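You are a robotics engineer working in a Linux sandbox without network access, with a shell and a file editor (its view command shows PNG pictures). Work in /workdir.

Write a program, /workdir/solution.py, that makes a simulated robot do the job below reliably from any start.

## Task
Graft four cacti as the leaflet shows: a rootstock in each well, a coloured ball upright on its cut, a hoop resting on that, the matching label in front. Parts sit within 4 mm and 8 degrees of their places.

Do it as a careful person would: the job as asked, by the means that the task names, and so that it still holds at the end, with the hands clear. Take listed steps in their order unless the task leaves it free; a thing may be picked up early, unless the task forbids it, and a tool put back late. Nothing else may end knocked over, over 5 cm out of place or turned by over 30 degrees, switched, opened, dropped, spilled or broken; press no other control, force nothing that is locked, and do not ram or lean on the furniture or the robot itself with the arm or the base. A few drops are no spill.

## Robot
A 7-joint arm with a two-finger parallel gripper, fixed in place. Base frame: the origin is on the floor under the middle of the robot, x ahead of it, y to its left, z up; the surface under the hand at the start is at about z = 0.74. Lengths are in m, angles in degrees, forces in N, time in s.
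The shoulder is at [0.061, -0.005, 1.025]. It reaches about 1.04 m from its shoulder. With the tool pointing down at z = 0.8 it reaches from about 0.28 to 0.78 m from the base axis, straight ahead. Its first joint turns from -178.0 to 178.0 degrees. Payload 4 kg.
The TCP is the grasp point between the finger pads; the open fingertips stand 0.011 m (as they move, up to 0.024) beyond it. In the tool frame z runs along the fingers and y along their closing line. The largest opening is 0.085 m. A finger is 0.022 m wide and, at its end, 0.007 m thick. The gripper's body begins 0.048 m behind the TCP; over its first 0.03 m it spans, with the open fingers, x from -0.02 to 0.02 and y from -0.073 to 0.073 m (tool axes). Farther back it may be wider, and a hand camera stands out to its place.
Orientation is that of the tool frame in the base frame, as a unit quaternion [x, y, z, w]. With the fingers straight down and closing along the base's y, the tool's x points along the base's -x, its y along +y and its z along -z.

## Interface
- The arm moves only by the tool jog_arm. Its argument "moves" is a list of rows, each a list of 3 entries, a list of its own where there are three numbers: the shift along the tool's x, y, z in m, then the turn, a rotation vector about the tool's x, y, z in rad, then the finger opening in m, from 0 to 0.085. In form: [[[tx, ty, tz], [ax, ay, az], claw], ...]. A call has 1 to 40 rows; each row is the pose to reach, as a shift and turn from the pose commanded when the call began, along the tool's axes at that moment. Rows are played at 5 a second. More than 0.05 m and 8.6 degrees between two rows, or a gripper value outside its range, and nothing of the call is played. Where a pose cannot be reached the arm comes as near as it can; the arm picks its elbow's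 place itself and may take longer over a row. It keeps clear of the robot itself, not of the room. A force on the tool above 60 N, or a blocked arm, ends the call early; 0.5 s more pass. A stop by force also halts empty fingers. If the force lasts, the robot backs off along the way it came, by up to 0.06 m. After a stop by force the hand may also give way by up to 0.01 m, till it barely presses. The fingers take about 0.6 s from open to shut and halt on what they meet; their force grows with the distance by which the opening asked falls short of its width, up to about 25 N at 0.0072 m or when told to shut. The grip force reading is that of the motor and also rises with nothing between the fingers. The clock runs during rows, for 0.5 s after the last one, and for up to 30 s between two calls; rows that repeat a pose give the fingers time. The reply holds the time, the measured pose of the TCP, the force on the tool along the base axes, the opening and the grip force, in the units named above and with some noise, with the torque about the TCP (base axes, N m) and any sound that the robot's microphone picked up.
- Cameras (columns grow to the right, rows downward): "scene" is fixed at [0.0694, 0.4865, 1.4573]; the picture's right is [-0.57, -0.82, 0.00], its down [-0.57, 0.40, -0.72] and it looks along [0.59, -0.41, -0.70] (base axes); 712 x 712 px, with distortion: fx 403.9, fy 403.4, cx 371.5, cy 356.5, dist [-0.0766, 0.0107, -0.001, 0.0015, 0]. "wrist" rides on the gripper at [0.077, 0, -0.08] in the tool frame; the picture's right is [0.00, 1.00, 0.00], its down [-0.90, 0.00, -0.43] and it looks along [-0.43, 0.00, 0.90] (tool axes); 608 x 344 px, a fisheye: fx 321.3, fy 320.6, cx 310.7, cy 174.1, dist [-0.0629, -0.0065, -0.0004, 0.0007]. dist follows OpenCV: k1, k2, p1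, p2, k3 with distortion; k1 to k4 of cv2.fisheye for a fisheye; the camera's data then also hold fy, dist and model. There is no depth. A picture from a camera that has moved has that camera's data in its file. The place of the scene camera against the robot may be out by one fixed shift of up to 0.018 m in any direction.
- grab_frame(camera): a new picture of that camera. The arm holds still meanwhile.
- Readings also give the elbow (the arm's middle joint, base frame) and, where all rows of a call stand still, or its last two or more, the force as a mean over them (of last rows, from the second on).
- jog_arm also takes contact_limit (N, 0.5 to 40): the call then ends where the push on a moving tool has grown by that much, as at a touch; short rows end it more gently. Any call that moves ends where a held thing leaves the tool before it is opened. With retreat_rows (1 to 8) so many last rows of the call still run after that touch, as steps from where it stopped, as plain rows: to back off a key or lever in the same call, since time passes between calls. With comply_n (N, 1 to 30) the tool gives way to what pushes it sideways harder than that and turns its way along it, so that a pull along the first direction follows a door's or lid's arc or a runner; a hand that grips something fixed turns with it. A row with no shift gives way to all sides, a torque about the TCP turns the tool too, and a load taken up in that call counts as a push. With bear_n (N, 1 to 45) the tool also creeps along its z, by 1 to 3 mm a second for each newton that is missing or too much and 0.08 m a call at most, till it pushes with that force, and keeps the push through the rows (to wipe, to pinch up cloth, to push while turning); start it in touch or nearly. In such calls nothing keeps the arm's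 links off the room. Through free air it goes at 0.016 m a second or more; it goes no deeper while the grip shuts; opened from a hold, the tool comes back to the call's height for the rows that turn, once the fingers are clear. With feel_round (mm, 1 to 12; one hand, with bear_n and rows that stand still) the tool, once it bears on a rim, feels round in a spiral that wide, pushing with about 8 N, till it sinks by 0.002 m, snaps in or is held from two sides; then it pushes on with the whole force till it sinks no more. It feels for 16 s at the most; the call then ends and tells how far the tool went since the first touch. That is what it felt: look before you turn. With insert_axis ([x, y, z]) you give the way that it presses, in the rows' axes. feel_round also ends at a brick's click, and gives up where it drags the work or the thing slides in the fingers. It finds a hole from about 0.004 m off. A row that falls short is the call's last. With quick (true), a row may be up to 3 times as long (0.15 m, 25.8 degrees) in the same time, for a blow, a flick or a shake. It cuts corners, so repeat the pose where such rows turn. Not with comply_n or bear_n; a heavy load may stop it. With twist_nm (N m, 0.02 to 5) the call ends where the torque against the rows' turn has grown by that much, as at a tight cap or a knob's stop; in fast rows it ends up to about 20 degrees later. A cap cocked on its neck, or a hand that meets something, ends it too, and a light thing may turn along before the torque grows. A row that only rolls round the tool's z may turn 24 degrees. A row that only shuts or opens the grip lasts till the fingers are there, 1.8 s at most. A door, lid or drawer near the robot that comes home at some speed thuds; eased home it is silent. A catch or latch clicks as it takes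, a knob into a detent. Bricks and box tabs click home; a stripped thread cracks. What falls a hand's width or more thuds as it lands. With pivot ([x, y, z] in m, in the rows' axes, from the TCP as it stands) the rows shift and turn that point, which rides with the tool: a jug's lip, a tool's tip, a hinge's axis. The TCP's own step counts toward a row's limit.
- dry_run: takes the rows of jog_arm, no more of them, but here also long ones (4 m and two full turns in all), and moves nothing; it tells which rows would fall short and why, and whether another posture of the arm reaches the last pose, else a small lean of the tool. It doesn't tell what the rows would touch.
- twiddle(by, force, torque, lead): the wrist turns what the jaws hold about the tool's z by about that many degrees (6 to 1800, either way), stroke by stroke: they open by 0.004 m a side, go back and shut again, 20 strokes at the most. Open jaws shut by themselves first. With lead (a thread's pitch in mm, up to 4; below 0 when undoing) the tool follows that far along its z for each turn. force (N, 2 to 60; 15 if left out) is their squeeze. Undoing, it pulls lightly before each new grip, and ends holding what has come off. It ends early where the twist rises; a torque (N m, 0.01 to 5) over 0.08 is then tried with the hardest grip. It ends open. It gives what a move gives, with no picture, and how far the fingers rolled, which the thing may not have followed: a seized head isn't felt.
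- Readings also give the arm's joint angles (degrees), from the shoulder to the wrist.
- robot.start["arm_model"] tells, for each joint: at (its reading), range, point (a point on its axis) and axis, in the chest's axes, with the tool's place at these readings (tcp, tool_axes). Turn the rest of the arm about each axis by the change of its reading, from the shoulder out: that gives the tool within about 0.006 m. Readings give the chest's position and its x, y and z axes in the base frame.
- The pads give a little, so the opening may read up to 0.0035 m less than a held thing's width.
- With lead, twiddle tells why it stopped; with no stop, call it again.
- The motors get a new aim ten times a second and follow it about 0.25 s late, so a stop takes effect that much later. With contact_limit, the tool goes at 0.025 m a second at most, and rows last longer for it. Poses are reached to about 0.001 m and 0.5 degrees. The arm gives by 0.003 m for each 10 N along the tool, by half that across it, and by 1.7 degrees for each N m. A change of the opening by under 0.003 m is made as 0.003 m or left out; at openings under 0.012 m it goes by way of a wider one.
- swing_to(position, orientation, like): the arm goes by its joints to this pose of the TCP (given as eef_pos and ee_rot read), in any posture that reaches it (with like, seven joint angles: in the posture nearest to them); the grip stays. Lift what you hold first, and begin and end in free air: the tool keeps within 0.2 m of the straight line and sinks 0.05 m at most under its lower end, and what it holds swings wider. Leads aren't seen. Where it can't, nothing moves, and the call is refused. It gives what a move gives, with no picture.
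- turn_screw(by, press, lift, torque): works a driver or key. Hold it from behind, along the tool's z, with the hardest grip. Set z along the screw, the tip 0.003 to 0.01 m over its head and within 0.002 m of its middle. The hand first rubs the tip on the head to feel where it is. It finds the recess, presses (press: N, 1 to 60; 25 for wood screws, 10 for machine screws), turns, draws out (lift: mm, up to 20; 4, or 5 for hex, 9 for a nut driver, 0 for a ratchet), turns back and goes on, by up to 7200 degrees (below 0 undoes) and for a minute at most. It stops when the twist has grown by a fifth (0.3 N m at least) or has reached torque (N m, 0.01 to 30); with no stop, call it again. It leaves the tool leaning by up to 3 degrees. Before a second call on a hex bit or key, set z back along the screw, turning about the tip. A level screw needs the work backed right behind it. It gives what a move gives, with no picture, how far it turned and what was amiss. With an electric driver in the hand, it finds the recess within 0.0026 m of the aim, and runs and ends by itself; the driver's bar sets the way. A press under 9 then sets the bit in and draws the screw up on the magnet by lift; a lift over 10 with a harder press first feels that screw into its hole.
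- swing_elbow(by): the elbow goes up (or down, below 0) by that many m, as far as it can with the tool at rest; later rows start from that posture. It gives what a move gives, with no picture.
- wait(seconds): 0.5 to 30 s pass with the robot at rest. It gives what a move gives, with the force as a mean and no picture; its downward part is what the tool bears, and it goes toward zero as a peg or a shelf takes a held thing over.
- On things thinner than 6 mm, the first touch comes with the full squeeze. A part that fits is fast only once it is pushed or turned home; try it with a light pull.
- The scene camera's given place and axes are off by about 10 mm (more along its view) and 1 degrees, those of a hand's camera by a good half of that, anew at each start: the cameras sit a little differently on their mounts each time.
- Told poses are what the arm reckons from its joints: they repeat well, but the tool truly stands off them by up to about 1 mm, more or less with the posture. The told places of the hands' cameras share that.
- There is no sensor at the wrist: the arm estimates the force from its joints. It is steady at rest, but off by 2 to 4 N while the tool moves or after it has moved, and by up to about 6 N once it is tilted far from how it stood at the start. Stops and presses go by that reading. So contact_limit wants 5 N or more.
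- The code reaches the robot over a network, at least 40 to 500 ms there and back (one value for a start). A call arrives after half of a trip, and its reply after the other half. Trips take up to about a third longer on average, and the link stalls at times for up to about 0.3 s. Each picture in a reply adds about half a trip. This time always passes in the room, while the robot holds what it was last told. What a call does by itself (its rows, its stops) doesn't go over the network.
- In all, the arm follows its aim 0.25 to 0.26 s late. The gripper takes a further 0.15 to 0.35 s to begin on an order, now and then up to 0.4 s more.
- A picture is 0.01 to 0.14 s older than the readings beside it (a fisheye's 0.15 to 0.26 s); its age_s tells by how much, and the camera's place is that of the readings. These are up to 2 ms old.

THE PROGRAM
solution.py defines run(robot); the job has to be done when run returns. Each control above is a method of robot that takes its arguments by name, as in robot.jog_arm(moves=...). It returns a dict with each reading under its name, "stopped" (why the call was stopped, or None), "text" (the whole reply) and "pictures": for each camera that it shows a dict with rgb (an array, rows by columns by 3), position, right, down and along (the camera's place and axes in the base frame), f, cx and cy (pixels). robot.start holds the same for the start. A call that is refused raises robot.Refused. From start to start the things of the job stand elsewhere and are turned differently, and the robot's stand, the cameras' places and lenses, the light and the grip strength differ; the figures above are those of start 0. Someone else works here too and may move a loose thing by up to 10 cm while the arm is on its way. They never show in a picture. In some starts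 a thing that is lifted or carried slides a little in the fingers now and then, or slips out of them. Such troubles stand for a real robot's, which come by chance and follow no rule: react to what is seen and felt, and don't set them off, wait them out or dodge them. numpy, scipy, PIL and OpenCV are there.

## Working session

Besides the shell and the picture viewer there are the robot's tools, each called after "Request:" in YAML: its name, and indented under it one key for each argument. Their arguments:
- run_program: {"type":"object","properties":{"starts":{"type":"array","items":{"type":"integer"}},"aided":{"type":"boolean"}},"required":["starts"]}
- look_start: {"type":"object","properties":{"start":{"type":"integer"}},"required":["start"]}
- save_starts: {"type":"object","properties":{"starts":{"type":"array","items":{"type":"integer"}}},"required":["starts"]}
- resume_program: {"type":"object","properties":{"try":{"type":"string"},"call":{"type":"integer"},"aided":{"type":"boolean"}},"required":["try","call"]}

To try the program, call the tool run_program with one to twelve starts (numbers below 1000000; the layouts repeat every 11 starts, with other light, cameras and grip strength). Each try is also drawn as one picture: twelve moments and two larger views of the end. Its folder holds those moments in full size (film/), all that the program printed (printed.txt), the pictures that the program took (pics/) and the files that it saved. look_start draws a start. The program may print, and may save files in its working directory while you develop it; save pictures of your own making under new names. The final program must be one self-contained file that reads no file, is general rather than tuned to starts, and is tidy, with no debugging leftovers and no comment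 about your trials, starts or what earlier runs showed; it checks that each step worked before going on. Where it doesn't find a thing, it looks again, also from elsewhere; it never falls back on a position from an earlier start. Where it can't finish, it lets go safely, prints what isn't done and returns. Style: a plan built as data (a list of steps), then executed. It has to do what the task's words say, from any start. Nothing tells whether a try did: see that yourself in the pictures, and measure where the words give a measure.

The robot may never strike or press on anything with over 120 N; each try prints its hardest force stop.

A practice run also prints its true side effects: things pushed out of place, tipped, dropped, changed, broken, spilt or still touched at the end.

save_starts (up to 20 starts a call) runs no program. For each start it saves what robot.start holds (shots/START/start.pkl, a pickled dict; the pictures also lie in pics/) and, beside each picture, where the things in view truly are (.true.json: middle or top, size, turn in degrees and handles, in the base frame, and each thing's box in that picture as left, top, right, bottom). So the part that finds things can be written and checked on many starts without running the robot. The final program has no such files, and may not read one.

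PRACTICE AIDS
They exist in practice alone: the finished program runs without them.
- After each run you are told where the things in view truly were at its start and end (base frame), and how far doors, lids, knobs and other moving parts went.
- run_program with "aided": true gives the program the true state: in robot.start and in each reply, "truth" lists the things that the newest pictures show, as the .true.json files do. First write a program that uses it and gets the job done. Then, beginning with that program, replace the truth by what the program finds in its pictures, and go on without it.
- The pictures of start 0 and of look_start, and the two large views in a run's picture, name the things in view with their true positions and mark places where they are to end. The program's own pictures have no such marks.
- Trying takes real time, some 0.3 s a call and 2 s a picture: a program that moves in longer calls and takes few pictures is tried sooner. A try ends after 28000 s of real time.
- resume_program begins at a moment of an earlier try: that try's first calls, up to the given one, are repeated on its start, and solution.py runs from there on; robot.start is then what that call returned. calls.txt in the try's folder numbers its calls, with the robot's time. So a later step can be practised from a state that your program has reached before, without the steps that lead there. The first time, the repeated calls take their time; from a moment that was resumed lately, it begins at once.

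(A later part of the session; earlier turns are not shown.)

```bash
cd /workdir && wc -l src/*.py && cat src/00_head.py src/10_geometry.py src/20_view.py
```

```text
   26 src/00_head.py
  165 src/10_geometry.py
   96 src/20_view.py
  135 src/30_block.py
  179 src/40_sight.py
  175 src/50_arm.py
  169 src/60_bench.py
  358 src/70_parts.py
  140 src/80_handling.py
  139 src/85_stock.py
   88 src/90_run.py
 1670 total
"""Graft a row of four cacti: rootstocks, balls, hoops and labels, in the leaflet's order.

Lengths are in m and angles in degrees. The frames of the block and the rack have
x towards the back of the table, y to the left along the row and z as in the base frame.
"""
from collections import Counter
from dataclasses import dataclass, replace
from functools import cached_property, lru_cache
from itertools import product

import cv2
import numpy as np
from scipy import ndimage
from scipy.optimize import least_squares
from scipy.spatial import ConvexHull
from scipy.spatial.transform import Rotation

ORDER = ("red", "yellow", "pink", "orange")  # the leaflet's row, from left to right
UP = np.array([0.0, 0.0, 1.0])
TABLE = 0.74
LEG_X = 0.038
LEG_RADIUS = 0.002


class Trouble(Exception):
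    """Something did not go as it should."""

class Trouble(Exception):
    """A step did not go as it should."""


# ---------------------------------------------------------------- geometry

def turn(axis, angle):
    return Rotation.from_euler(axis, angle, degrees=True).as_matrix()


def at_height(point, z):
    return np.array([point[0], point[1], z])


def unit(vectors):
    return vectors / (np.linalg.norm(vectors, axis=-1, keepdims=True) + 1e-12)


def azimuth(vector):
    return np.degrees(np.arctan2(vector[1], vector[0]))


def wrapped(angle):
    return (angle + 180) % 360 - 180


def apart(a, b):
    """The level distance between two places."""
    return np.linalg.norm((a - b)[:2])


def peak_offset(before, peak, after):
    """Where the parabola through three neighbouring values has its top."""
    return np.clip(0.5 * (before - after) / np.minimum(before - 2 * peak + after, -1e-9), -1, 1)


@dataclass(frozen=True)
class Frame:
    """Where something is, and how it is turned."""
    place: np.ndarray
    axes: np.ndarray

    @staticmethod
    def upright(x, y, yaw=0.0, z=0.0):
        return Frame(np.array([x, y, z], float), turn("z", yaw))

    @property
    def yaw(self):
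        return azimuth(self.axes[:, 0])

    @property
    def lean(self):
        return np.degrees(np.arccos(np.clip(self.axes[2, 2], -1, 1)))

    def world(self, local):
        return np.asarray(local, float) @ self.axes.T + self.place

    def local(self, world):
        return (np.asarray(world, float) - self.place) @ self.axes

    def carrying(self, inner):
        """Where a frame is that is given within this one."""
        return Frame(self.world(inner.place), self.axes @ inner.axes)

    def within(self, outer):
        """This frame as it is given within another."""
        return Frame(outer.local(self.place), outer.axes.T @ self.axes)

    def nudged(self, by):
        """Shifted along its own axes by the first three numbers, and turned by the other three."""
        by = np.asarray(by, float)
        return self.carrying(Frame(by[:3], Rotation.from_rotvec(by[3:], degrees=True).as_matrix()))


@dataclass(frozen=True)
class Pose:
    """The hand: its camera looks towards `heading`, and its fingers lean that way by `tilt`."""
    place: np.ndarray
    heading: float
    tilt: float = 0.0

    @cached_property
    def axes(self):
        return turn("z", self.heading) @ turn("y", 180.0 - self.tilt)

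    @property
    def leaning(self):
        """The tilt as a rotation vector."""
        return -self.tilt * self.axes[:, 1]

    @property
    def frame(self):
        return Frame(self.place, self.axes)

    def shifted(self, by):
        return replace(self, place=self.place + by)

    def raised_to(self, z):
        return replace(self, place=at_height(self.place, z))

    @staticmethod
    def bringing(tool_point, target, heading, tilt=0.0):
        """The pose that brings a point given in the tool frame to `target`."""
        pose = Pose(np.asarray(target, float), heading, tilt)
        return pose.shifted(-pose.axes @ np.asarray(tool_point, float))


def box(xs, ys, zs):
    return np.array(list(product(xs, ys, zs)))


def lathe(*rings, sides=36):
    """Points round the z axis on rings given as (height, radius)."""
    angles = np.linspace(0, 2 * np.pi, sides, endpoint=False)
    return np.array([[r * np.cos(a), r * np.sin(a), z] for z, r in rings for a in angles])


def filling(solid, count=60):
    """Points strewn through a convex solid."""
    dice = np.random.default_rng(0)
    first, second = dice.choice(solid, (2, count))
    return first + dice.uniform(0.02, 0.5, (count, 1)) * (second - first)


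class Shape:
    """Convex solids, each given by its corners: those that bear a part's colour, and the rest."""
    NEAR = 0.015

    def __init__(self, coloured=(), plain=()):
        self.coloured, self.solids = coloured, (*coloured, *plain)
        self.faces = [np.unique(ConvexHull(s).equations.round(6), axis=0) for s in self.solids]
        self.points = np.concatenate([*self.solids, *map(filling, self.solids)])
        self.low, self.high = self.points.min(0), self.points.max(0)

    def distance(self, points):
        """How near the nearest of the points is, up to NEAR; below 0 inside."""
        near = points[((points > self.low - self.NEAR) & (points < self.high + self.NEAR)).all(1)]
        return min((near @ faces[:, :3].T + faces[:, 3]).max(1).min(initial=self.NEAR)
                   for faces in self.faces)

    def hides(self, points, eye):
        """For each point: does a solid stand between it and the eye?"""
        hidden = np.zeros(points.shape[:-1], bool)
        for faces in self.faces:
            at_point, at_eye = (p @ faces[:, :3].T + faces[:, 3] + 1e-4 for p in (points, eye))
            crossing = at_point / (at_point - at_eye + 1e-12)
            hidden |= (np.where(at_eye < at_point, crossing, 0).max(-1, initial=0)
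                       < np.where(at_eye < at_point, 1, crossing).min(-1, initial=1))
        return hidden


@dataclass(frozen=True, eq=False)
class Thing:
    """A part or a board at a known place."""
    kind: object
    frame: Frame

    @property
    def stands(self):
        return self.frame.lean < self.kind.most_lean

    def distance(self, points):
        return self.kind.shape.distance(self.frame.local(points))


# ---------------------------------------------------------------- cameras

class View:
    """A picture together with the model of the camera that took it."""

    def __init__(self, picture, mount=np.zeros(6), balance=np.ones(3), boards=()):
        self.rgb = np.minimum(np.asarray(picture["rgb"]) * balance, 255).astype(np.float32)
        self.focal = np.array([picture["f"], picture.get("fy", picture["f"])])
        self.middle = np.array([picture["cx"], picture["cy"]])
        self.dist = np.array(picture.get("dist", np.zeros(5)), float)
        self.fisheye = picture.get("model") == "fisheye"
        axes = np.array([picture["right"], picture["down"], picture["along"]], float).T
        self.told = Frame(np.array(picture["position"]), Rotation.from_matrix(axes).as_matrix())
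        self.boards, self.masks = boards, {}
        self.correct(mount)

    def correct(self, mount):
        """Allow for the camera's shift and turn on its mount."""
        camera = self.told.nudged(mount)
        self.place, self.axes = camera.place, camera.axes

    def project(self, points):
        q = (np.asarray(points, float) - self.place) @ self.axes
        k = self.dist
        if self.fisheye:
            r = np.hypot(q[..., 0], q[..., 1]) + 1e-12
            t = np.minimum(np.arctan2(r, q[..., 2]), 1.6)
            flat = q[..., :2] * (t * np.polyval([*k[3::-1], 1], t * t) / r)[..., None]
        else:
            x, y = np.moveaxis(q[..., :2] / np.maximum(q[..., 2:], 1e-3), -1, 0)
            s = x * x + y * y
            gain = np.polyval([k[4], k[1], k[0], 1], s)
            flat = np.stack([x * gain + 2 * k[2] * x * y + k[3] * (s + 2 * x * x),
                             y * gain + 2 * k[3] * x * y + k[2] * (s + 2 * y * y)], -1)
        return flat * self.focal + self.middle

    def sees(self, pixels, margin=2):
        height, width = self.rgb.shape[:2]
        u, v = pixels[..., 0], pixels[..., 1]
        inside = (u > margin) & (u < width - 1 - margin) & (v > margin) & (v < height - 1 - margin)
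        if self.fisheye:
            inside &= np.linalg.norm((pixels - self.middle) / self.focal, axis=-1) < 0.93
        return inside

    def level_map(self, image, xs, ys, z, frame=Frame.upright(0, 0)):
        """An image as it falls on a level plane (rows by ys, columns by xs), and what is seen."""
        grid = np.stack([*np.meshgrid(xs, ys), np.full((len(ys), len(xs)), z)], -1)
        pixels = self.project(frame.world(grid))
        return sample(image, pixels), self.sees(pixels)

    @cached_property
    def tint(self):
        """Each pixel's hue and saturation as the angle and size of a complex number."""
        smooth = cv2.GaussianBlur(self.rgb, (0, 0), 0.7)
        return smooth @ np.exp(2j * np.pi / 3 * np.arange(3)) / (smooth.max(-1) + 8)

    def painted(self, paint):
        """1 where the picture has the paint's colour, and else 0.

        Glare drives hues away from red and makes colours paler, nearly as pale as the boards.
        """
        if paint not in self.masks:
            glare = np.clip((self.rgb[..., 0] - 225) / 28, 0, 1)
            off = wrapped(np.angle(self.tint, deg=True) * (1 - 0.25 * glare) - paint.hue)
            palest = paint.palest * (1 - 0.3 * glare * self.clear_of(self.boards))
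            self.masks[paint] = np.float32((abs(off) < paint.spread + 4 * glare)
                                           & (abs(self.tint) > palest))
        return self.masks[paint]

    def hits(self, mask, points):
        """For each point: does it fall on the mask?"""
        pixels = self.project(points)
        columns, rows = np.moveaxis(np.int32(pixels + 0.5) % mask.shape[::-1], -1, 0)
        return self.sees(pixels) & (mask[rows, columns] > 0)

    def hidden(self, points, things):
        """For each point: is it in or behind a board or one of the things?"""
        return np.any([thing.kind.shape.hides(thing.frame.local(points), thing.frame.local(self.place))
                       for thing in (*self.boards, *things)], 0)

    def clear_of(self, things):
        """0 where the things and their fringes show, and else 1."""
        mask = np.ones(self.rgb.shape[:2], np.float32)
        for thing in things:
            for solid in thing.kind.shape.solids:
                pixels = np.int32(self.project(thing.frame.world(solid)) + 0.5)
                cv2.fillConvexPoly(mask, cv2.convexHull(pixels), 0)
        return cv2.erode(mask, np.ones((7, 7)))


def sample(image, pixels):
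    pixels = pixels.astype(np.float32)
    return cv2.remap(image, pixels[..., 0], pixels[..., 1], cv2.INTER_LINEAR,
                     borderMode=cv2.BORDER_REPLICATE)
```

```bash
cd /workdir && cat src/50_arm.py src/60_bench.py
```

```text
# ---------------------------------------------------------------- the arm

FINGER_HALF = 0.011
WIDE_OPEN = 0.085
CAMERA = np.array([0.077, 0.0, -0.08])


def fingertip(opening):
    """How far the fingers reach beyond the TCP."""
    return np.interp(opening, [0.013, 0.03, 0.05, 0.07, 0.085],
                     [0.0244, 0.0237, 0.0213, 0.0163, 0.0111])


def pad_point(width, tilt, depth):
    """The tool point amid the pads that lies `depth` above their lowest corner."""
    sin, cos = abs(np.sin(np.radians(tilt))) + 1e-9, np.cos(np.radians(tilt))
    inward = min(depth / sin / 2, FINGER_HALF)
    return np.array([np.sign(tilt) * (FINGER_HALF - inward), 0,
                     fingertip(width) - (depth - inward * sin) / cos])


@lru_cache(maxsize=None)
def hand_points(width, gap):
    """Tool points that fill the hand, and the room that its fingers need to open by `gap`."""
    inner, outer, tip = width / 2 + 0.002, width / 2 + gap, fingertip(width)
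    boxes = [(0.004, (-FINGER_HALF, FINGER_HALF), (inner, outer + 0.012), (tip - 0.036, tip)),
             (0.006, (-0.014, 0.014), (inner, outer + 0.030), (tip - 0.060, tip - 0.036)),
             (0.008, (-0.022, 0.022), (0.0, 0.075), (-0.080, -0.046)),
             (0.012, (-0.043, 0.043), (0.0, 0.045), (-0.200, -0.080)),
             (0.010, (-0.066, -0.043), (0.0, 0.024), (-0.126, -0.078)),
             (0.010, (0.060, 0.104), (0.0, 0.022), (-0.124, -0.074)),
             (0.012, (0.043, 0.092), (0.0, 0.049), (-0.184, -0.144))]
    points = np.concatenate([box(*(np.linspace(low, high, 2 + int((high - low) / spacing))
                                   for low, high in sides)) for spacing, *sides in boxes])
    return np.concatenate([points, points * [1, -1, 1]])


class Arm:
    """Moves the hand through poses, and keeps track of its pose and of what it holds."""

    def __init__(self, robot):
        self.robot = robot
        self.reading = robot.start
        self.opening = min(float(robot.start["opening"]), WIDE_OPEN)
        self.load = None
        model = robot.start["arm_model"]
        joints = np.array([*model["point"], model["tcp"]]) + robot.start["chest position"]
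        self.shoulder = at_height(joints[0], joints[1][2])
        self.upper_arm, self.forearm, self.hand_length = np.linalg.norm(
            np.diff(joints[1::2], axis=0), axis=1)
        self.adopt_measured()

    @property
    def hand(self):
        """The tool frame as measured."""
        axes = Rotation.from_quat(self.reading["ee_rot"]).as_matrix()
        return Frame(np.array(self.reading["eef_pos"], float), axes)

    def adopt_measured(self):
        self.aim = self.hand
        _, closing, along = self.aim.axes.T
        heading = azimuth(closing) - 90
        tilt = np.degrees(np.arctan2(along @ turn("z", heading)[:, 0], -along[2]))
        pose = Pose(self.aim.place, heading, tilt)
        turns = round((self.reading["joint angles"][6] + 180 - self.posture(pose)[2]) / 360)
        self.pose = replace(pose, heading=heading + 360 * turns)

    def posture(self, pose):
        """With the elbow up: the wrist's distance from the shoulder, its bend and its twist."""
        _, closing, along = pose.axes.T
        wrist = pose.place - self.hand_length * along - self.shoulder
        stretch, bearing = np.linalg.norm(wrist), azimuth(wrist)
        cosine = (stretch ** 2 + self.forearm ** 2 - self.upper_arm ** 2) / (2 * stretch * self.forearm)
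        dip = np.arccos(np.clip(cosine, -1, 1)) - np.arcsin(wrist[2] / stretch)
        forearm = np.cos(dip) * unit(at_height(wrist, 0)) - np.sin(dip) * UP
        twist = azimuth([np.cross(forearm, along) @ closing, -forearm @ closing])
        plain = pose.heading - bearing
        return stretch, np.degrees(np.arccos(forearm @ along)), plain + wrapped(twist - plain)

    def reaches(self, pose):
        stretch, bend, _ = self.posture(pose)
        return 0.28 < stretch < self.upper_arm + self.forearm - 0.014 and 15 < bend < 108

    def wound(self, pose, near, beyond=0):
        """The same pose with the heading nearest `near` that the last joint can turn to.

        By swinging out its elbow the arm gets a little `beyond` that joint's stops.
        """
        twist = self.posture(pose)[2]
        twists = [t for t in (twist + 5) % 360 + np.array([-365, -5, 355])
                  if -5 - beyond <= t <= 355 + beyond]
        return replace(pose, heading=min((pose.heading + t - twist for t in twists),
                                         key=lambda heading: abs(heading - near)))

    def swing(self, pose):
        """Go to a pose in free air with the elbow up."""
        twist = self.posture(self.wound(pose, 0))[2]
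        like = [azimuth(pose.place - self.shoulder), 30, 0, 80, 0, 70, np.clip(twist, 10, 350) - 180]
        try:
            self.reading = self.robot.swing_to(
                position=pose.place.tolist(), like=[float(angle) for angle in like],
                orientation=Rotation.from_matrix(pose.axes).as_quat().tolist())
            self.adopt_measured()
        except self.robot.Refused:
            note('swing refused')  # DEV
            pass
        self.move(pose, beyond=0)

    def path(self, here, goals, speed, beyond=25):
        """Frames five to the second along straight, eased legs through the goals, and the last pose."""
        frames = []
        for goal in goals:
            goal = self.wound(goal, here.heading, beyond)
            shift, spin = goal.place - here.place, goal.heading - here.heading
            lean = goal.leaning - here.leaning
            steps = max(np.linalg.norm(shift) / (0.2 * speed), np.linalg.norm([*lean, spin]) / 7.5)
            paces = np.ones(int(np.ceil(steps + 1e-9)))
            if speed > 0.05 and len(paces) > 1:
                paces = np.concatenate([[0.35], paces, [0.35]])
            for s in np.cumsum(paces) / paces.sum():
                leaning = Rotation.from_rotvec(here.leaning + s * lean, degrees=True).as_matrix()
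                upright = Pose(here.place + s * shift, here.heading + s * spin)
                frames.append(Frame(upright.place, leaning @ upright.axes))
            here = goal
        return frames + frames[-1:], here

    def play(self, goals, speed, beyond=25, **options):
        """Go through the goals; returns why the arm stopped early, or None."""
        frames, last = self.path(self.pose, goals, speed, beyond)
        for first in range(0, len(frames), 40):
            batch = frames[first:first + 40]
            rows = [[row.place.tolist(), Rotation.from_matrix(row.axes).as_rotvec().tolist(),
                     self.opening] for row in (frame.within(self.aim) for frame in batch)]
            self.reading = self.robot.jog_arm(moves=rows, **options)
            stopped = self.reading["stopped"]
            lost = self.load and ("left the tool" in (stopped or "")
                                  or self.reading["opening"] < self.opening + 0.001)
            if stopped or lost:
                self.adopt_measured()
                if lost:
                    self.load = None
                    raise Trouble("it slipped out of the fingers")
                return stopped
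            self.aim = batch[-1]
        self.pose = last
        return None

    def move(self, *goals, speed=0.2, beyond=25):
        """Move through free air."""
        stopped = self.play(goals, speed, beyond)
        if stopped:
            raise Trouble(f"the arm was held up ({stopped})")
        miss = self.hand.within(self.aim)
        twist = Rotation.from_matrix(miss.axes).as_rotvec(degrees=True)
        if np.linalg.norm(miss.place) > 0.008 or np.linalg.norm(twist) > 2.5:
            note('  miss', miss.place, twist, self.pose, self.posture(self.pose), self.reading['joint angles'])  # DEV
            self.adopt_measured()
            raise Trouble("a pose is out of reach")
        self.aim = self.aim.nudged(0.5 * np.append(miss.place, twist))

    def feel_to(self, goal, speed=0.025, force=6.0):
        """Move gently; tells whether the hand met something on its way."""
        stopped = self.play([goal], speed, contact_limit=force)
        held_back = np.linalg.norm(self.hand.place - goal.place) > 0.0025
        if held_back:
            self.adopt_measured()
        return bool(stopped or held_back)

    def set_fingers(self, opening):
        """Open or shut the fingers; returns the opening that they come to."""
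        self.opening = float(np.clip(opening, 0, WIDE_OPEN))
        self.play([self.pose] * 4, 0.05)
        return self.reading["opening"]


# ---------------------------------------------------------------- the bench

TRAVEL_HEIGHTS = (0.94, 0.92, 0.90)

# Hand poses in the block's frame, as x, y, z, heading and tilt.
FIRST_LOOK = (-0.02, 0.0, 1.0, 20, 0)
CALIBRATION_LOOKS = [(0.0, 0.0, 0.87, 15, 5), (-0.02, 0.0, 0.88, 90, 0),
                     (-0.04, 0.0, 0.87, 180, 0), (-0.02, 0.02, 0.89, 270, 10),
                     (-0.02, 0.0, 0.93, 120, -15), (-0.02, -0.02, 0.93, 10, 20)]


class Bench:
    """The robot, and what it knows about its camera and the things on the table."""

    def __init__(self, robot):
        self.robot = robot
        self.arm = Arm(robot)
        self.mount, self.balance = np.zeros(6), np.ones(3)
        self.boards = {}
        self.seated = {}
        self.loose = []

    @property
    def block(self):
        return self.boards[BLOCK]

    @property
    def fixtures(self):
        return [Thing(board, frame) for board, frame in self.boards.items()]

    @property
    def parts(self):
        return [*self.seated.values(), *self.loose]

    def pose(self, x, y, z, heading, tilt, board=BLOCK):
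        return Pose(self.boards[board].world([x, y, z]), self.boards[board].yaw + heading, tilt)

    def picture(self, camera="wrist"):
        return self.robot.grab_frame(camera=camera)["pictures"][camera]

    def look(self):
        return View(self.picture(), self.mount, self.balance, self.fixtures)

    def looks(self, poses, beyond=25):
        """Views from each of the poses that the arm can reach."""
        for pose in filter(self.arm.reaches, poses):
            self.travel(pose, WIDE_OPEN, beyond)
            yield self.look()

    def block_sightings(self):
        """Pictures that may show the block, the handiest first."""
        yield self.picture("scene")
        yield self.picture()
        for bearing in (-15, -55, 25, -90, 60):
            self.arm.swing(Pose(turn("z", bearing) @ [0.5, 0, 1.05], bearing + 20, 10))
            yield self.picture()

    def find_block(self):
        """Find the block, and calibrate the hand camera on it."""
        for picture in self.block_sightings():
            self.boards[BLOCK] = spot_block(View(picture))
            if self.block and self.arm.reaches(self.pose(*FIRST_LOOK)):
                self.arm.swing(self.pose(*FIRST_LOOK))
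                views = [self.look()]
                rough = spot_block(views[0])
                self.boards[BLOCK] = rough and refine_board(views[0], BLOCK, rough, 0.015, 6)
                if self.block:
                    break
        else:
            raise Trouble("the block is not found")
        for station in CALIBRATION_LOOKS:
            if self.arm.reaches(self.pose(*station)):
                self.arm.move(self.pose(*station), beyond=0)
                views.append(self.look())
        self.mount, self.boards[BLOCK] = calibrate(views, self.block)
        self.balance = white_balance(views, self.block)

    def rooms(self, points):
        """How near the points come to the table and to each thing on it."""
        return np.array([min(points[:, 2].min() - TABLE, Shape.NEAR),
                         *(thing.distance(points) for thing in self.fixtures + self.parts)])

    def overhang(self, points, work):
        """How far the points reach behind the block and the work, where the leaflet may lean."""
        x, _, z = self.block.local(points).T
        foot = max(0.10, self.block.local(work)[0] + 0.03)
        return max(np.max(x - foot - 0.55 * (z - TABLE)), 0.0)

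    def cost(self, pose, tool_points):
        """How cramped and awkward a pose is; infinite if it can't be taken."""
        above = pose.raised_to(max(pose.place[2] + 0.06, TRAVEL_HEIGHTS[-1]))
        if not (self.arm.reaches(pose) and self.arm.reaches(above)):
            return np.inf
        points = pose.frame.world(tool_points)
        rooms, twist = self.rooms(points), self.arm.posture(pose)[2]
        if rooms.min() < -0.002:
            return np.inf
        return (np.sum(np.maximum(0.004 - rooms, 0) + 0.3 * (Shape.NEAR - rooms))
                + 0.2 * self.overhang(points, pose.place) + 2e-6 * pose.tilt ** 2 + 1e-5 * abs(twist % 360 - 90))

    def vantage(self, target, camera):
        """A pose that puts the camera at a place with the target in its view, or None."""
        def suits(pose):
            x, y, z = (target - camera) @ pose.axes
            return (5 < azimuth([z, -x]) < 33 and abs(azimuth([z, y])) < 32 and self.arm.reaches(pose)
                    and 10 < self.arm.posture(pose)[2] % 360 < 340
                    and not self.overhang(pose.frame.world(hand_points(WIDE_OPEN, 0)), target))

        poses = (Pose.bringing(CAMERA, camera, self.block.yaw + heading, tilt)
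                 for heading in (60, 30, 90, 0, 120, -30, 150, 180, -60, 210)
                 for tilt in (10, 0, 20, -10, 30, 40))
        return next(filter(suits, poses), None)

    def looks_round(self, target):
        """Views of a place from above and from four sides, as far as the arm reaches."""
        outward = turn("z", azimuth(target))
        ring = np.array([[-0.12, -0.12, 0], [-0.12, 0.12, 0], [0, 0, 0], [0.09, 0.09, 0], [0.09, -0.09, 0]])
        for back in (0.0, -0.05, 0.05, -0.1, 0.1, 0.15, 0.2, 0.25):
            cameras = at_height(target, 1.02) + (ring - [back, 0, 0]) @ outward.T
            poses = [pose for camera in cameras if (pose := self.vantage(target, camera))]
            if len(poses) >= 4:
                return list(self.looks(poses, beyond=0))
        return []

    def looks_close(self, target):
        """Views of a place from four sides, from as near as there is room."""
        poses = []
        for heading in azimuth(target) + np.array([30, 120, 210, 300]):
            rising = [Pose(target + z * UP, heading) for z in (0.04, 0.06, 0.09, 0.13)]
            poses += [pose for pose in rising if self.cost(pose.shifted(-0.008 * UP),
                                                           hand_points(WIDE_OPEN, 0.008)) < np.inf][:1]
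        return list(self.looks(poses, beyond=0))

    def above(self, pose):
        """The pose, raised till the hand is clear of all that stands on the table."""
        raised = [pose.raised_to(max(z, pose.place[2])) for z in TRAVEL_HEIGHTS]
        return next(filter(self.arm.reaches, raised), raised[-1])

    def travel(self, goal, opening, beyond=0):
        """Take the empty hand up, across and down to a pose."""
        if self.arm.pose.place[2] < self.above(self.arm.pose).place[2] - 0.002:
            self.arm.move(self.above(self.arm.pose))
        self.arm.opening = opening
        self.arm.move(self.above(goal), goal, beyond=beyond)

    def carry(self, goal, corners):
        """Take the held part round corners (x, y in the block's frame) to a pose, as low as is safe."""
        here, load = self.arm.pose, self.arm.load
        part = load.held.world(load.part.shape.points)

        def room(hand):
            sagging = hand.world(part) - load.part.slide * UP
            return self.rooms(np.concatenate([hand.world(load.hand), sagging])).min()

        enough = min(0.003, room(goal.frame) - 0.002)
        for lift in load.part.hover + np.arange(0, 0.2, 0.006):
            first = here.shifted(lift * UP)
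            last = goal.raised_to(max(goal.place[2], first.place[2]))
            way = [pose.raised_to(first.place[2]).shifted(
                       at_height(self.block.world([*corner, 0]) - pose.frame.world(load.held.place), 0))
                   for corner, pose in zip(corners, np.repeat([first, last], len(corners) // 2))]
            way += [pose.raised_to(last.place[2]) for pose in way[-1:]]
            if all(room(hand) > enough for hand in self.arm.path(first, [*way, last], 0.05)[0]):
                break
        note('  carry lift', lift, first, last)  # DEV
        self.arm.move(first, speed=0.05)
        self.arm.move(*way, last, goal, speed=0.12)
```

```bash
cd /workdir && cat src/70_parts.py
```

```text
# ---------------------------------------------------------------- the parts

LANE = -0.145  # parts travel along this line, over the bare table in front of the boards
LEVEL_SHIFTS = (0.02, 0.02, 0, 0, 0, 0)
SEATED = (0.003, 0.003, 0.001, 0, 0, 0)
ANY_WAY = (0.01, 0.01, 0.01, 15, 15, 15)


@dataclass(frozen=True)
class Grip:
    """The pose in which a part is taken, its frame within the hand, and its width there."""
    part: object
    pose: Pose
    held: Frame
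    width: float
    grazing: bool = False

    @property
    def hand(self):
        return hand_points(self.width, self.part.gap)

    def setting(self, seat, heading, tilt):
        """The pose that puts the part's foot where it is when it stands at `seat`."""
        foot = -self.part.foot * UP
        return Pose.bringing(self.held.world(foot), seat.world(foot), heading, tilt)

    @property
    def upright_tilt(self):
        """The hand's tilt at which the part is upright."""
        x, _, z = self.held.axes[:, 2]
        return azimuth([-z, -x])

    def standing(self, seat, spin):
        """The pose that stands the part at `seat`, turned by `spin`."""
        yaw = Pose(np.zeros(3), 0, self.upright_tilt).frame.carrying(self.held).yaw
        return self.setting(seat, seat.yaw + spin - yaw, self.upright_tilt)

    def laying(self, place, direction):
        """The pose that lays the part on the table at `place`, with its top towards `direction`."""
        side = np.sign(self.upright_tilt - self.pose.tilt)
        pose = Pose(np.zeros(3), direction + 90 - 90 * side,
                    self.upright_tilt - side * self.part.lying_lean)
        lying = pose.frame.carrying(self.held)
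        lowest = lying.world(self.part.shape.points)[:, 2].min()
        return pose.shifted(place - at_height(lying.world(self.part.middle), lowest))


@dataclass(frozen=True)
class Part:
    """A kind of part, drawn with z up about the point where it is gripped.

    That point is `foot` above its lower end and, when seated, `height` above the board, into
    which the part then reaches by `depth`. It may sag by `slide` in the fingers, which open by
    `gap` on either side of it and are shut by `squeeze` beyond its width.
    """
    colour: str = ""

    most_lean = 8

    def __str__(self):
        return f"{self.colour} {type(self).__name__.lower()}".strip()

    @property
    def paint(self):
        return COLOURS[self.colour]

    @property
    def probes(self):
        return [(self.paint, np.concatenate([filling(solid) for solid in self.shape.coloured]))]

    @property
    def middle(self):
        return (self.shape.low + self.shape.high) / 2

    @property
    def hover(self):
        return self.depth + self.slide + 0.004

    def seat(self, board, frame, index):
        return frame.nudged([0, board.row[index], board.top + self.height, 0, 0, 0])

    def shows(self, view, frame):
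        """The share of the part's core that has its colour in the picture, or 0 if another prevails."""
        points = filling(self.shape.coloured[0]) if self.colour else self.probes[0][1]
        core = frame.world(0.7 * points + 0.3 * points.mean(0))
        own, *rivals = (view.hits(view.painted(paint), core).mean()
                        for paint in (self.probes[0][0], *(COLOURS.values() if self.colour else ())))
        return own * (own >= max(rivals, default=0))

    def fit(self, views, guess, freedom, others=()):
        """The part's frame from its outline, or None if that is not seen near the guess."""
        frame, support = fit_outline(views, self, guess, freedom, others)
        note('   fit', self, len(views), frame, support, 'moved', (frame.place - guess.place) * 1000, truly(self, frame))  # DEV
        return frame if support > self.least_support else None

    def sits(self, views, seat, slack, others=()):
        """The part's frame if the views show it at its seat, and else None."""
        if max(self.shows(view, seat) for view in views) < 0.2:
            return None
        frame = self.fit(views, seat, SEATED, others)
        return frame if frame and np.linalg.norm(frame.place - seat.place) < self.play + slack else None

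    def make_out(self, views, around, others):
        """The frame of a part that is somewhere near `around` in any attitude, or None."""
        rough = rough_frame(views, self.probes, around, others)
        seats = [self.seat(board.kind, board.frame, index)
                 for board in views[0].boards for index in range(len(ORDER))]
        near = [seat for seat in seats if apart(seat.place, rough.place) < 0.025]
        fits = [fit_outline(views, self, guess, ANY_WAY, others) for guess in (rough, *near)]
        note('   fits', fits)  # DEV
        return self.fit(views, max(fits, key=lambda fit: fit[1])[0], ANY_WAY, others)

    def scrutinise(self, bench, frame):
        """The frame of a part that has been made out, after a closer look if that is needed."""
        return frame

    def confirm(self, view, thing):
        """The thing's frame if a closer view still shows it, and else None."""
        return thing.frame

    def grip(self, frame, point, tool_point, width, heading, tilt, grazing=False):
        pose = Pose.bringing(tool_point, frame.world(point), heading, tilt)
        return Grip(self, pose, frame.within(pose.frame), width, grazing)

    def fallen_grips(self, frame):
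        """Grips across the part's length, in which tilting the hand brings it upright."""
        headings = azimuth(frame.axes[:, 2]) + np.arange(0, 360, 180 if frame.lean < 165 else 30)
        return [grip for heading, tilt in product(headings, range(-55, 56, 5))
                for grip in self.holds(frame, heading, tilt)]

    def corners(self, start, end):
        """The way between two frames, all given in the block's frame."""
        return [(min(x, LANE), y) for x, y, _ in (start.place, end.place)]


class Plant(Part):
    """A round part that stands free on the table."""
    spins = range(0, 360, 15)

    def spot(self, view, block, others):
        """The parts of this kind that the view shows standing on the table, the clearest first."""
        paint, points = self.probes[0]
        z, found = TABLE + self.foot, []
        for place in patches(view, view.painted(paint) * view.clear_of(others),
                             z + points[:, 2].mean(), (0.02, 0.02), block):
            frame, support = fit_outline([view], self, Frame.upright(*place[:2], 0, z), LEVEL_SHIFTS)
            if support > self.least_support + 0.15 and self.shows(view, frame) > 0.4:
                found.append((support, frame))
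        return [frame for _, frame in sorted(found, key=lambda pair: -pair[0])]

    def confirm(self, view, thing):
        frame = self.fit([view], thing.frame, LEVEL_SHIFTS) if thing.stands else None
        note('   shows', self.shows(view, frame or thing.frame))  # DEV
        return (frame or thing.frame) if self.shows(view, frame or thing.frame) > 0.45 else None

    def standing_grips(self, frame):
        return [self.grip(frame, np.zeros(3), pad_point(self.width, tilt, self.slide), self.width,
                          heading, tilt)
                for heading, tilt in product(range(0, 360, 10), self.tilts)]

    def holds(self, frame, heading, tilt):
        tool_point = [0, 0, fingertip(self.width) - 0.6 * self.slide]
        yield self.grip(frame, np.zeros(3), tool_point, self.width, heading, tilt)

    def put_in(self, bench, board, index):
        """Lower the held part on to its seat."""
        arm = bench.arm
        frame = refine_board(bench.look(), board, bench.boards[board], least=3) or bench.boards[board]
        note('  board', (frame.place - bench.boards[board].place) * 1000, truly(self, arm.hand.carrying(arm.load.held)))  # DEV
        goal = arm.load.setting(self.seat(board, frame, index), arm.pose.heading, arm.pose.tilt)
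        arm.move(goal.shifted(self.hover * UP), speed=0.04)
        met = (arm.feel_to(goal.shifted(self.slide * UP), 0.015)
               or arm.feel_to(goal.shifted(-0.007 * UP), 0.005, 5))
        note('  met', met, (arm.hand.place - goal.place) * 1000)  # DEV
        if not met or arm.hand.place[2] > goal.place[2] + self.slide + 0.003:
            raise Trouble("it does not come to rest on its seat")


class Rootstock(Plant):
    CACTUS = lathe((0.0, 0.017), (0.045, 0.017), sides=12)
    shape = Shape((lathe((-0.045, 0.0198), (0.0, 0.0247)), lathe((-0.003, 0.0247), (0.0, 0.0247))),
                  (CACTUS,))
    paint, least_support = CLAY, 0.35
    probes = [(GREEN, filling(CACTUS * [0.6, 0.6, 0.7] + 0.005 * UP)),
              (CLAY, lathe(*((z, 0.023 + 0.1 * z) for z in (-0.04, -0.027, -0.014, -0.002)), sides=12))]
    foot, height, depth, play, lying_lean = 0.045, 0.019, 0.026, 0.004, 84
    width, slide, gap, squeeze = 0.050, 0.016, 0.008, 0.006
    tilts = (0, 10, 20, 26, 32, 40, -10, -20, -26, -32, -40)

    def corners(self, start, end):
        return []


class Ball(Plant):
    SPINES = lathe((-0.005, 0.0154), (0.0002, 0.0163), (0.0053, 0.0152), (0.0102, 0.0122), sides=8)
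    shape = Shape((lathe((-0.011, 0.0100), (-0.006, 0.0135), (-0.002, 0.0147), (0.002, 0.0151),
                         (0.006, 0.0145), (0.011, 0.0118), (0.015, 0.0065)),))
    least_support, most_lean = 0.55, 25
    foot, height, depth, play, lying_lean = 0.011, 0.075, 0.0, 0.003, 88
    width, slide, gap, squeeze = 0.030, 0.009, 0.007, 0.005
    tilts = (0, 10, 20, 30, -10, -20, -30)

    def scrutinise(self, bench, frame):
        """Only its spines tell which way up a ball is: the top has one more ring of them."""
        middle = frame.world(self.middle)
        return align_spines(bench.looks_close(middle), middle, self.SPINES).nudged([*-self.middle, 0, 0, 0])


class Peg(Part):
    """A part that stands only in the holes of a board."""
    SEARCH = 0.0025 * np.array([[0, 0, 0], [0, 0, 0], [1, 0, 0], [-1, 0, 0], [0, 1, 0], [0, -1, 0],
                                [1, 1, 0], [-1, -1, 0], [2, -1, 0], [-2, 1, 0]])
    spins = (0, 180)
    squeeze = 0.014

    def holds(self, frame, heading, tilt):
        for point, width in self.handles(frame):
            heights = frame.world(point)[2] - np.array([TABLE, RACK.top, BLOCK.top])
            for depth in set(np.minimum(0.8 * heights[heights > 0], 0.008)):
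                yield self.grip(frame, point, pad_point(width, tilt, depth), width, heading, tilt,
                                grazing=depth < 0.003)

    def settle(self, bench, board):
        """With the held part's foot on the board, learn how far it has sagged in the fingers."""
        arm = bench.arm
        frame = arm.hand.carrying(arm.load.held)
        frame = replace(frame, place=at_height(frame.place, board.top + self.foot))
        note('  settle', (frame.within(arm.hand).place - arm.load.held.place) * 1000)  # DEV
        arm.load = replace(arm.load, held=frame.within(arm.hand))

    def put_in(self, bench, board, index):
        """Feel the held part into its holes."""
        arm, heading, tilt = bench.arm, bench.arm.pose.heading, bench.arm.pose.tilt
        for attempt, offset in enumerate(self.SEARCH):
            if attempt < 2:
                view = bench.look()
                self.remeasure(arm, view, board)
                frame = refine_board(view, board, bench.boards[board]) or bench.boards[board]
                note('  board', (frame.place - bench.boards[board].place) * 1000, truly(self, arm.hand.carrying(arm.load.held)))  # DEV
            goal = arm.load.setting(self.seat(board, frame, index), heading, tilt)
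            goal = goal.shifted(frame.axes @ offset)
            above = goal.shifted((self.depth + 0.005 if attempt else self.hover) * UP)
            arm.move(above.raised_to(max(above.place[2], arm.pose.place[2])), above, speed=0.04)
            if not arm.feel_to(goal.shifted((self.depth - 0.007) * UP), 0.006):
                break
            note('  !! missed', (arm.hand.place - goal.place) * 1000, arm.reading['wrist_force'])  # DEV
            arm.move(above, speed=0.04)
            if attempt == 0:
                beside = above.shifted(frame.axes @ self.bare_wood(board))
                arm.move(beside, speed=0.04)
                if arm.feel_to(beside.shifted(-(self.slide + 0.012) * UP), 0.006):
                    self.settle(bench, board)
                arm.move(arm.pose.raised_to(above.place[2]), above, speed=0.04)
        else:
            raise Trouble("it does not find its holes")
        met = arm.feel_to(goal.shifted(0.004 * UP), 0.01)
        if not met and self.press:
            arm.feel_to(goal.shifted(-self.press * UP), 0.004, 5)
        note('  met', met, (arm.hand.place - goal.place) * 1000)  # DEV


class Hoop(Peg):
    shape = Shape((box((-0.0457, 0.0457), (-0.0069, 0.0069), (-0.007, 0.004)),),
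                  (lathe((-0.013, 0.011), (-0.007, 0.011), sides=12),
                   *(lathe((-0.130, LEG_RADIUS), (0.0, LEG_RADIUS), sides=6) + [x, 0, 0]
                     for x in (-LEG_X, LEG_X))))
    paint, least_support = BLUE, 0.45
    foot, height, depth, play, lying_lean = 0.130, 0.104, 0.026, 0.010, 86
    slide, gap, press = 0.022, 0.009, 0.004

    def make_out(self, views, around, others):
        frame = rough_frame(views, self.probes, around, others)
        for rolls in (np.arange(0, 360, 0.7), np.arange(-5, 5, 0.2)):
            frame = self.fit(views, frame, (0.01, 0.01, 0.01, 0, 15, 15), others)
            if frame is None:
                return None
            frame = align_legs(views, frame, (-LEG_X, LEG_X), 0.095, rolls)
        return frame

    def remeasure(self, arm, view, board):
        frame = arm.hand.carrying(arm.load.held)
        frame = self.fit([view], frame, (0.01, 0.01, 0, 0, 0, 5)) or frame
        legs = [-LEG_X] if arm.load.width > 0.01 else [-np.sign(frame.local(arm.hand.place)[0]) * LEG_X]
        frame = align_legs([view], frame, legs, self.foot - 0.006, np.arange(-7, 7.01, 0.2))
        arm.load = replace(arm.load, held=frame.within(arm.hand))

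    def bar_grip(self, frame, tilt):
        """The grip on the bar just in front of the pad."""
        lean = np.radians(tilt)
        ahead = 0.012 + 0.012 * np.tan(lean) + FINGER_HALF / np.cos(lean)
        return self.grip(frame, [-ahead, 0, 0], [0, 0, 0.007], 0.016, frame.yaw, tilt)

    def standing_grips(self, frame):
        return [self.bar_grip(frame, tilt) for tilt in range(10, 45, 3)]

    def handles(self, frame):
        return [([x, 0, z], 2 * LEG_RADIUS) for x in (-LEG_X, LEG_X) for z in (-0.05, -0.065)]

    def bare_wood(self, board):
        return [0, -0.04 if board is BLOCK else 0.01, 0]

    def settle(self, bench, board):
        """Let a hoop that is held by its bar level itself on its two feet, and grip it anew."""
        arm = bench.arm
        super().settle(bench, board)
        if arm.load.width > 0.01:
            frame, tilt, arm.load = arm.hand.carrying(arm.load.held), arm.load.pose.tilt, None
            arm.set_fingers(0.026)
            seen = self.fit([bench.look()], frame, LEVEL_SHIFTS) or frame
            frame = Frame.upright(*frame.world([frame.local(seen.place)[0], 0, -self.foot])[:2],
                                  frame.yaw, frame.place[2])
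            grip = self.bar_grip(frame, tilt)
            arm.move(grip.pose, speed=0.01)
            close_on(arm, grip)

    def corners(self, start, end):
        """An upright hoop leaves and enters the row between the plants or beside the block."""
        if max(start.lean, end.lean) > self.most_lean:
            return super().corners(start, end)
        (x0, y0, _), (x1, y1, _) = start.place, end.place
        way, limit = np.sign(y1 - y0), BLOCK.half_length + 0.03
        out, back = np.clip([y0 + 0.04 * way, y1 - 0.04 * way], -limit, limit)
        return [(x0, out), (LANE, out), (LANE, back), (x1, back)] if (back - out) * way > 0.05 else []


class Label(Peg):
    shape = Shape((box((-0.001, 0.001), (-0.017, 0.017), (-0.012, 0.012)),
                   box((-0.001, 0.001), (-0.006, 0.006), (-0.051, -0.012))))
    least_support = 0.4
    foot, height, depth, play, lying_lean = 0.052, 0.032, 0.020, 0.004, 90
    slide, gap, press = 0.020, 0.0055, 0.0

    def seat(self, board, frame, index):
        return super().seat(board, frame, index).nudged([board.slot_x, 0, 0, 0, 0, 0])

    def make_out(self, views, around, others):
        frame = super().make_out(views, around, others)
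        for level in (TABLE, RACK.top, BLOCK.top):
            if frame and abs(frame.place[2] - level - 0.001) < 0.003 and abs(frame.axes[2, 0]) > 0.99:
                flat = turn("z", azimuth(frame.axes[:, 2])) @ turn("y", 90)
                return Frame(at_height(frame.place, level + 0.001), flat)
        return frame

    def remeasure(self, arm, view, board):
        """The camera sees a held label edge on, which tells nothing."""

    def standing_grips(self, frame):
        """By its faces, with the hand leaning so that it fits between two hoops."""
        return [self.grip(frame, [0, 0.012, -0.008], [0, 0, fingertip(0)], 0.002, frame.yaw - 90, 19)]

    def handles(self, frame):
        on_edge = abs(frame.axes[2, 1]) > abs(frame.axes[2, 0])
        return [([0, 0, z], 0.002 if on_edge else width) for z, width in ((0.0, 0.034), (-0.035, 0.012))]

    def bare_wood(self, board):
        return [-0.008, 0, 0]
```

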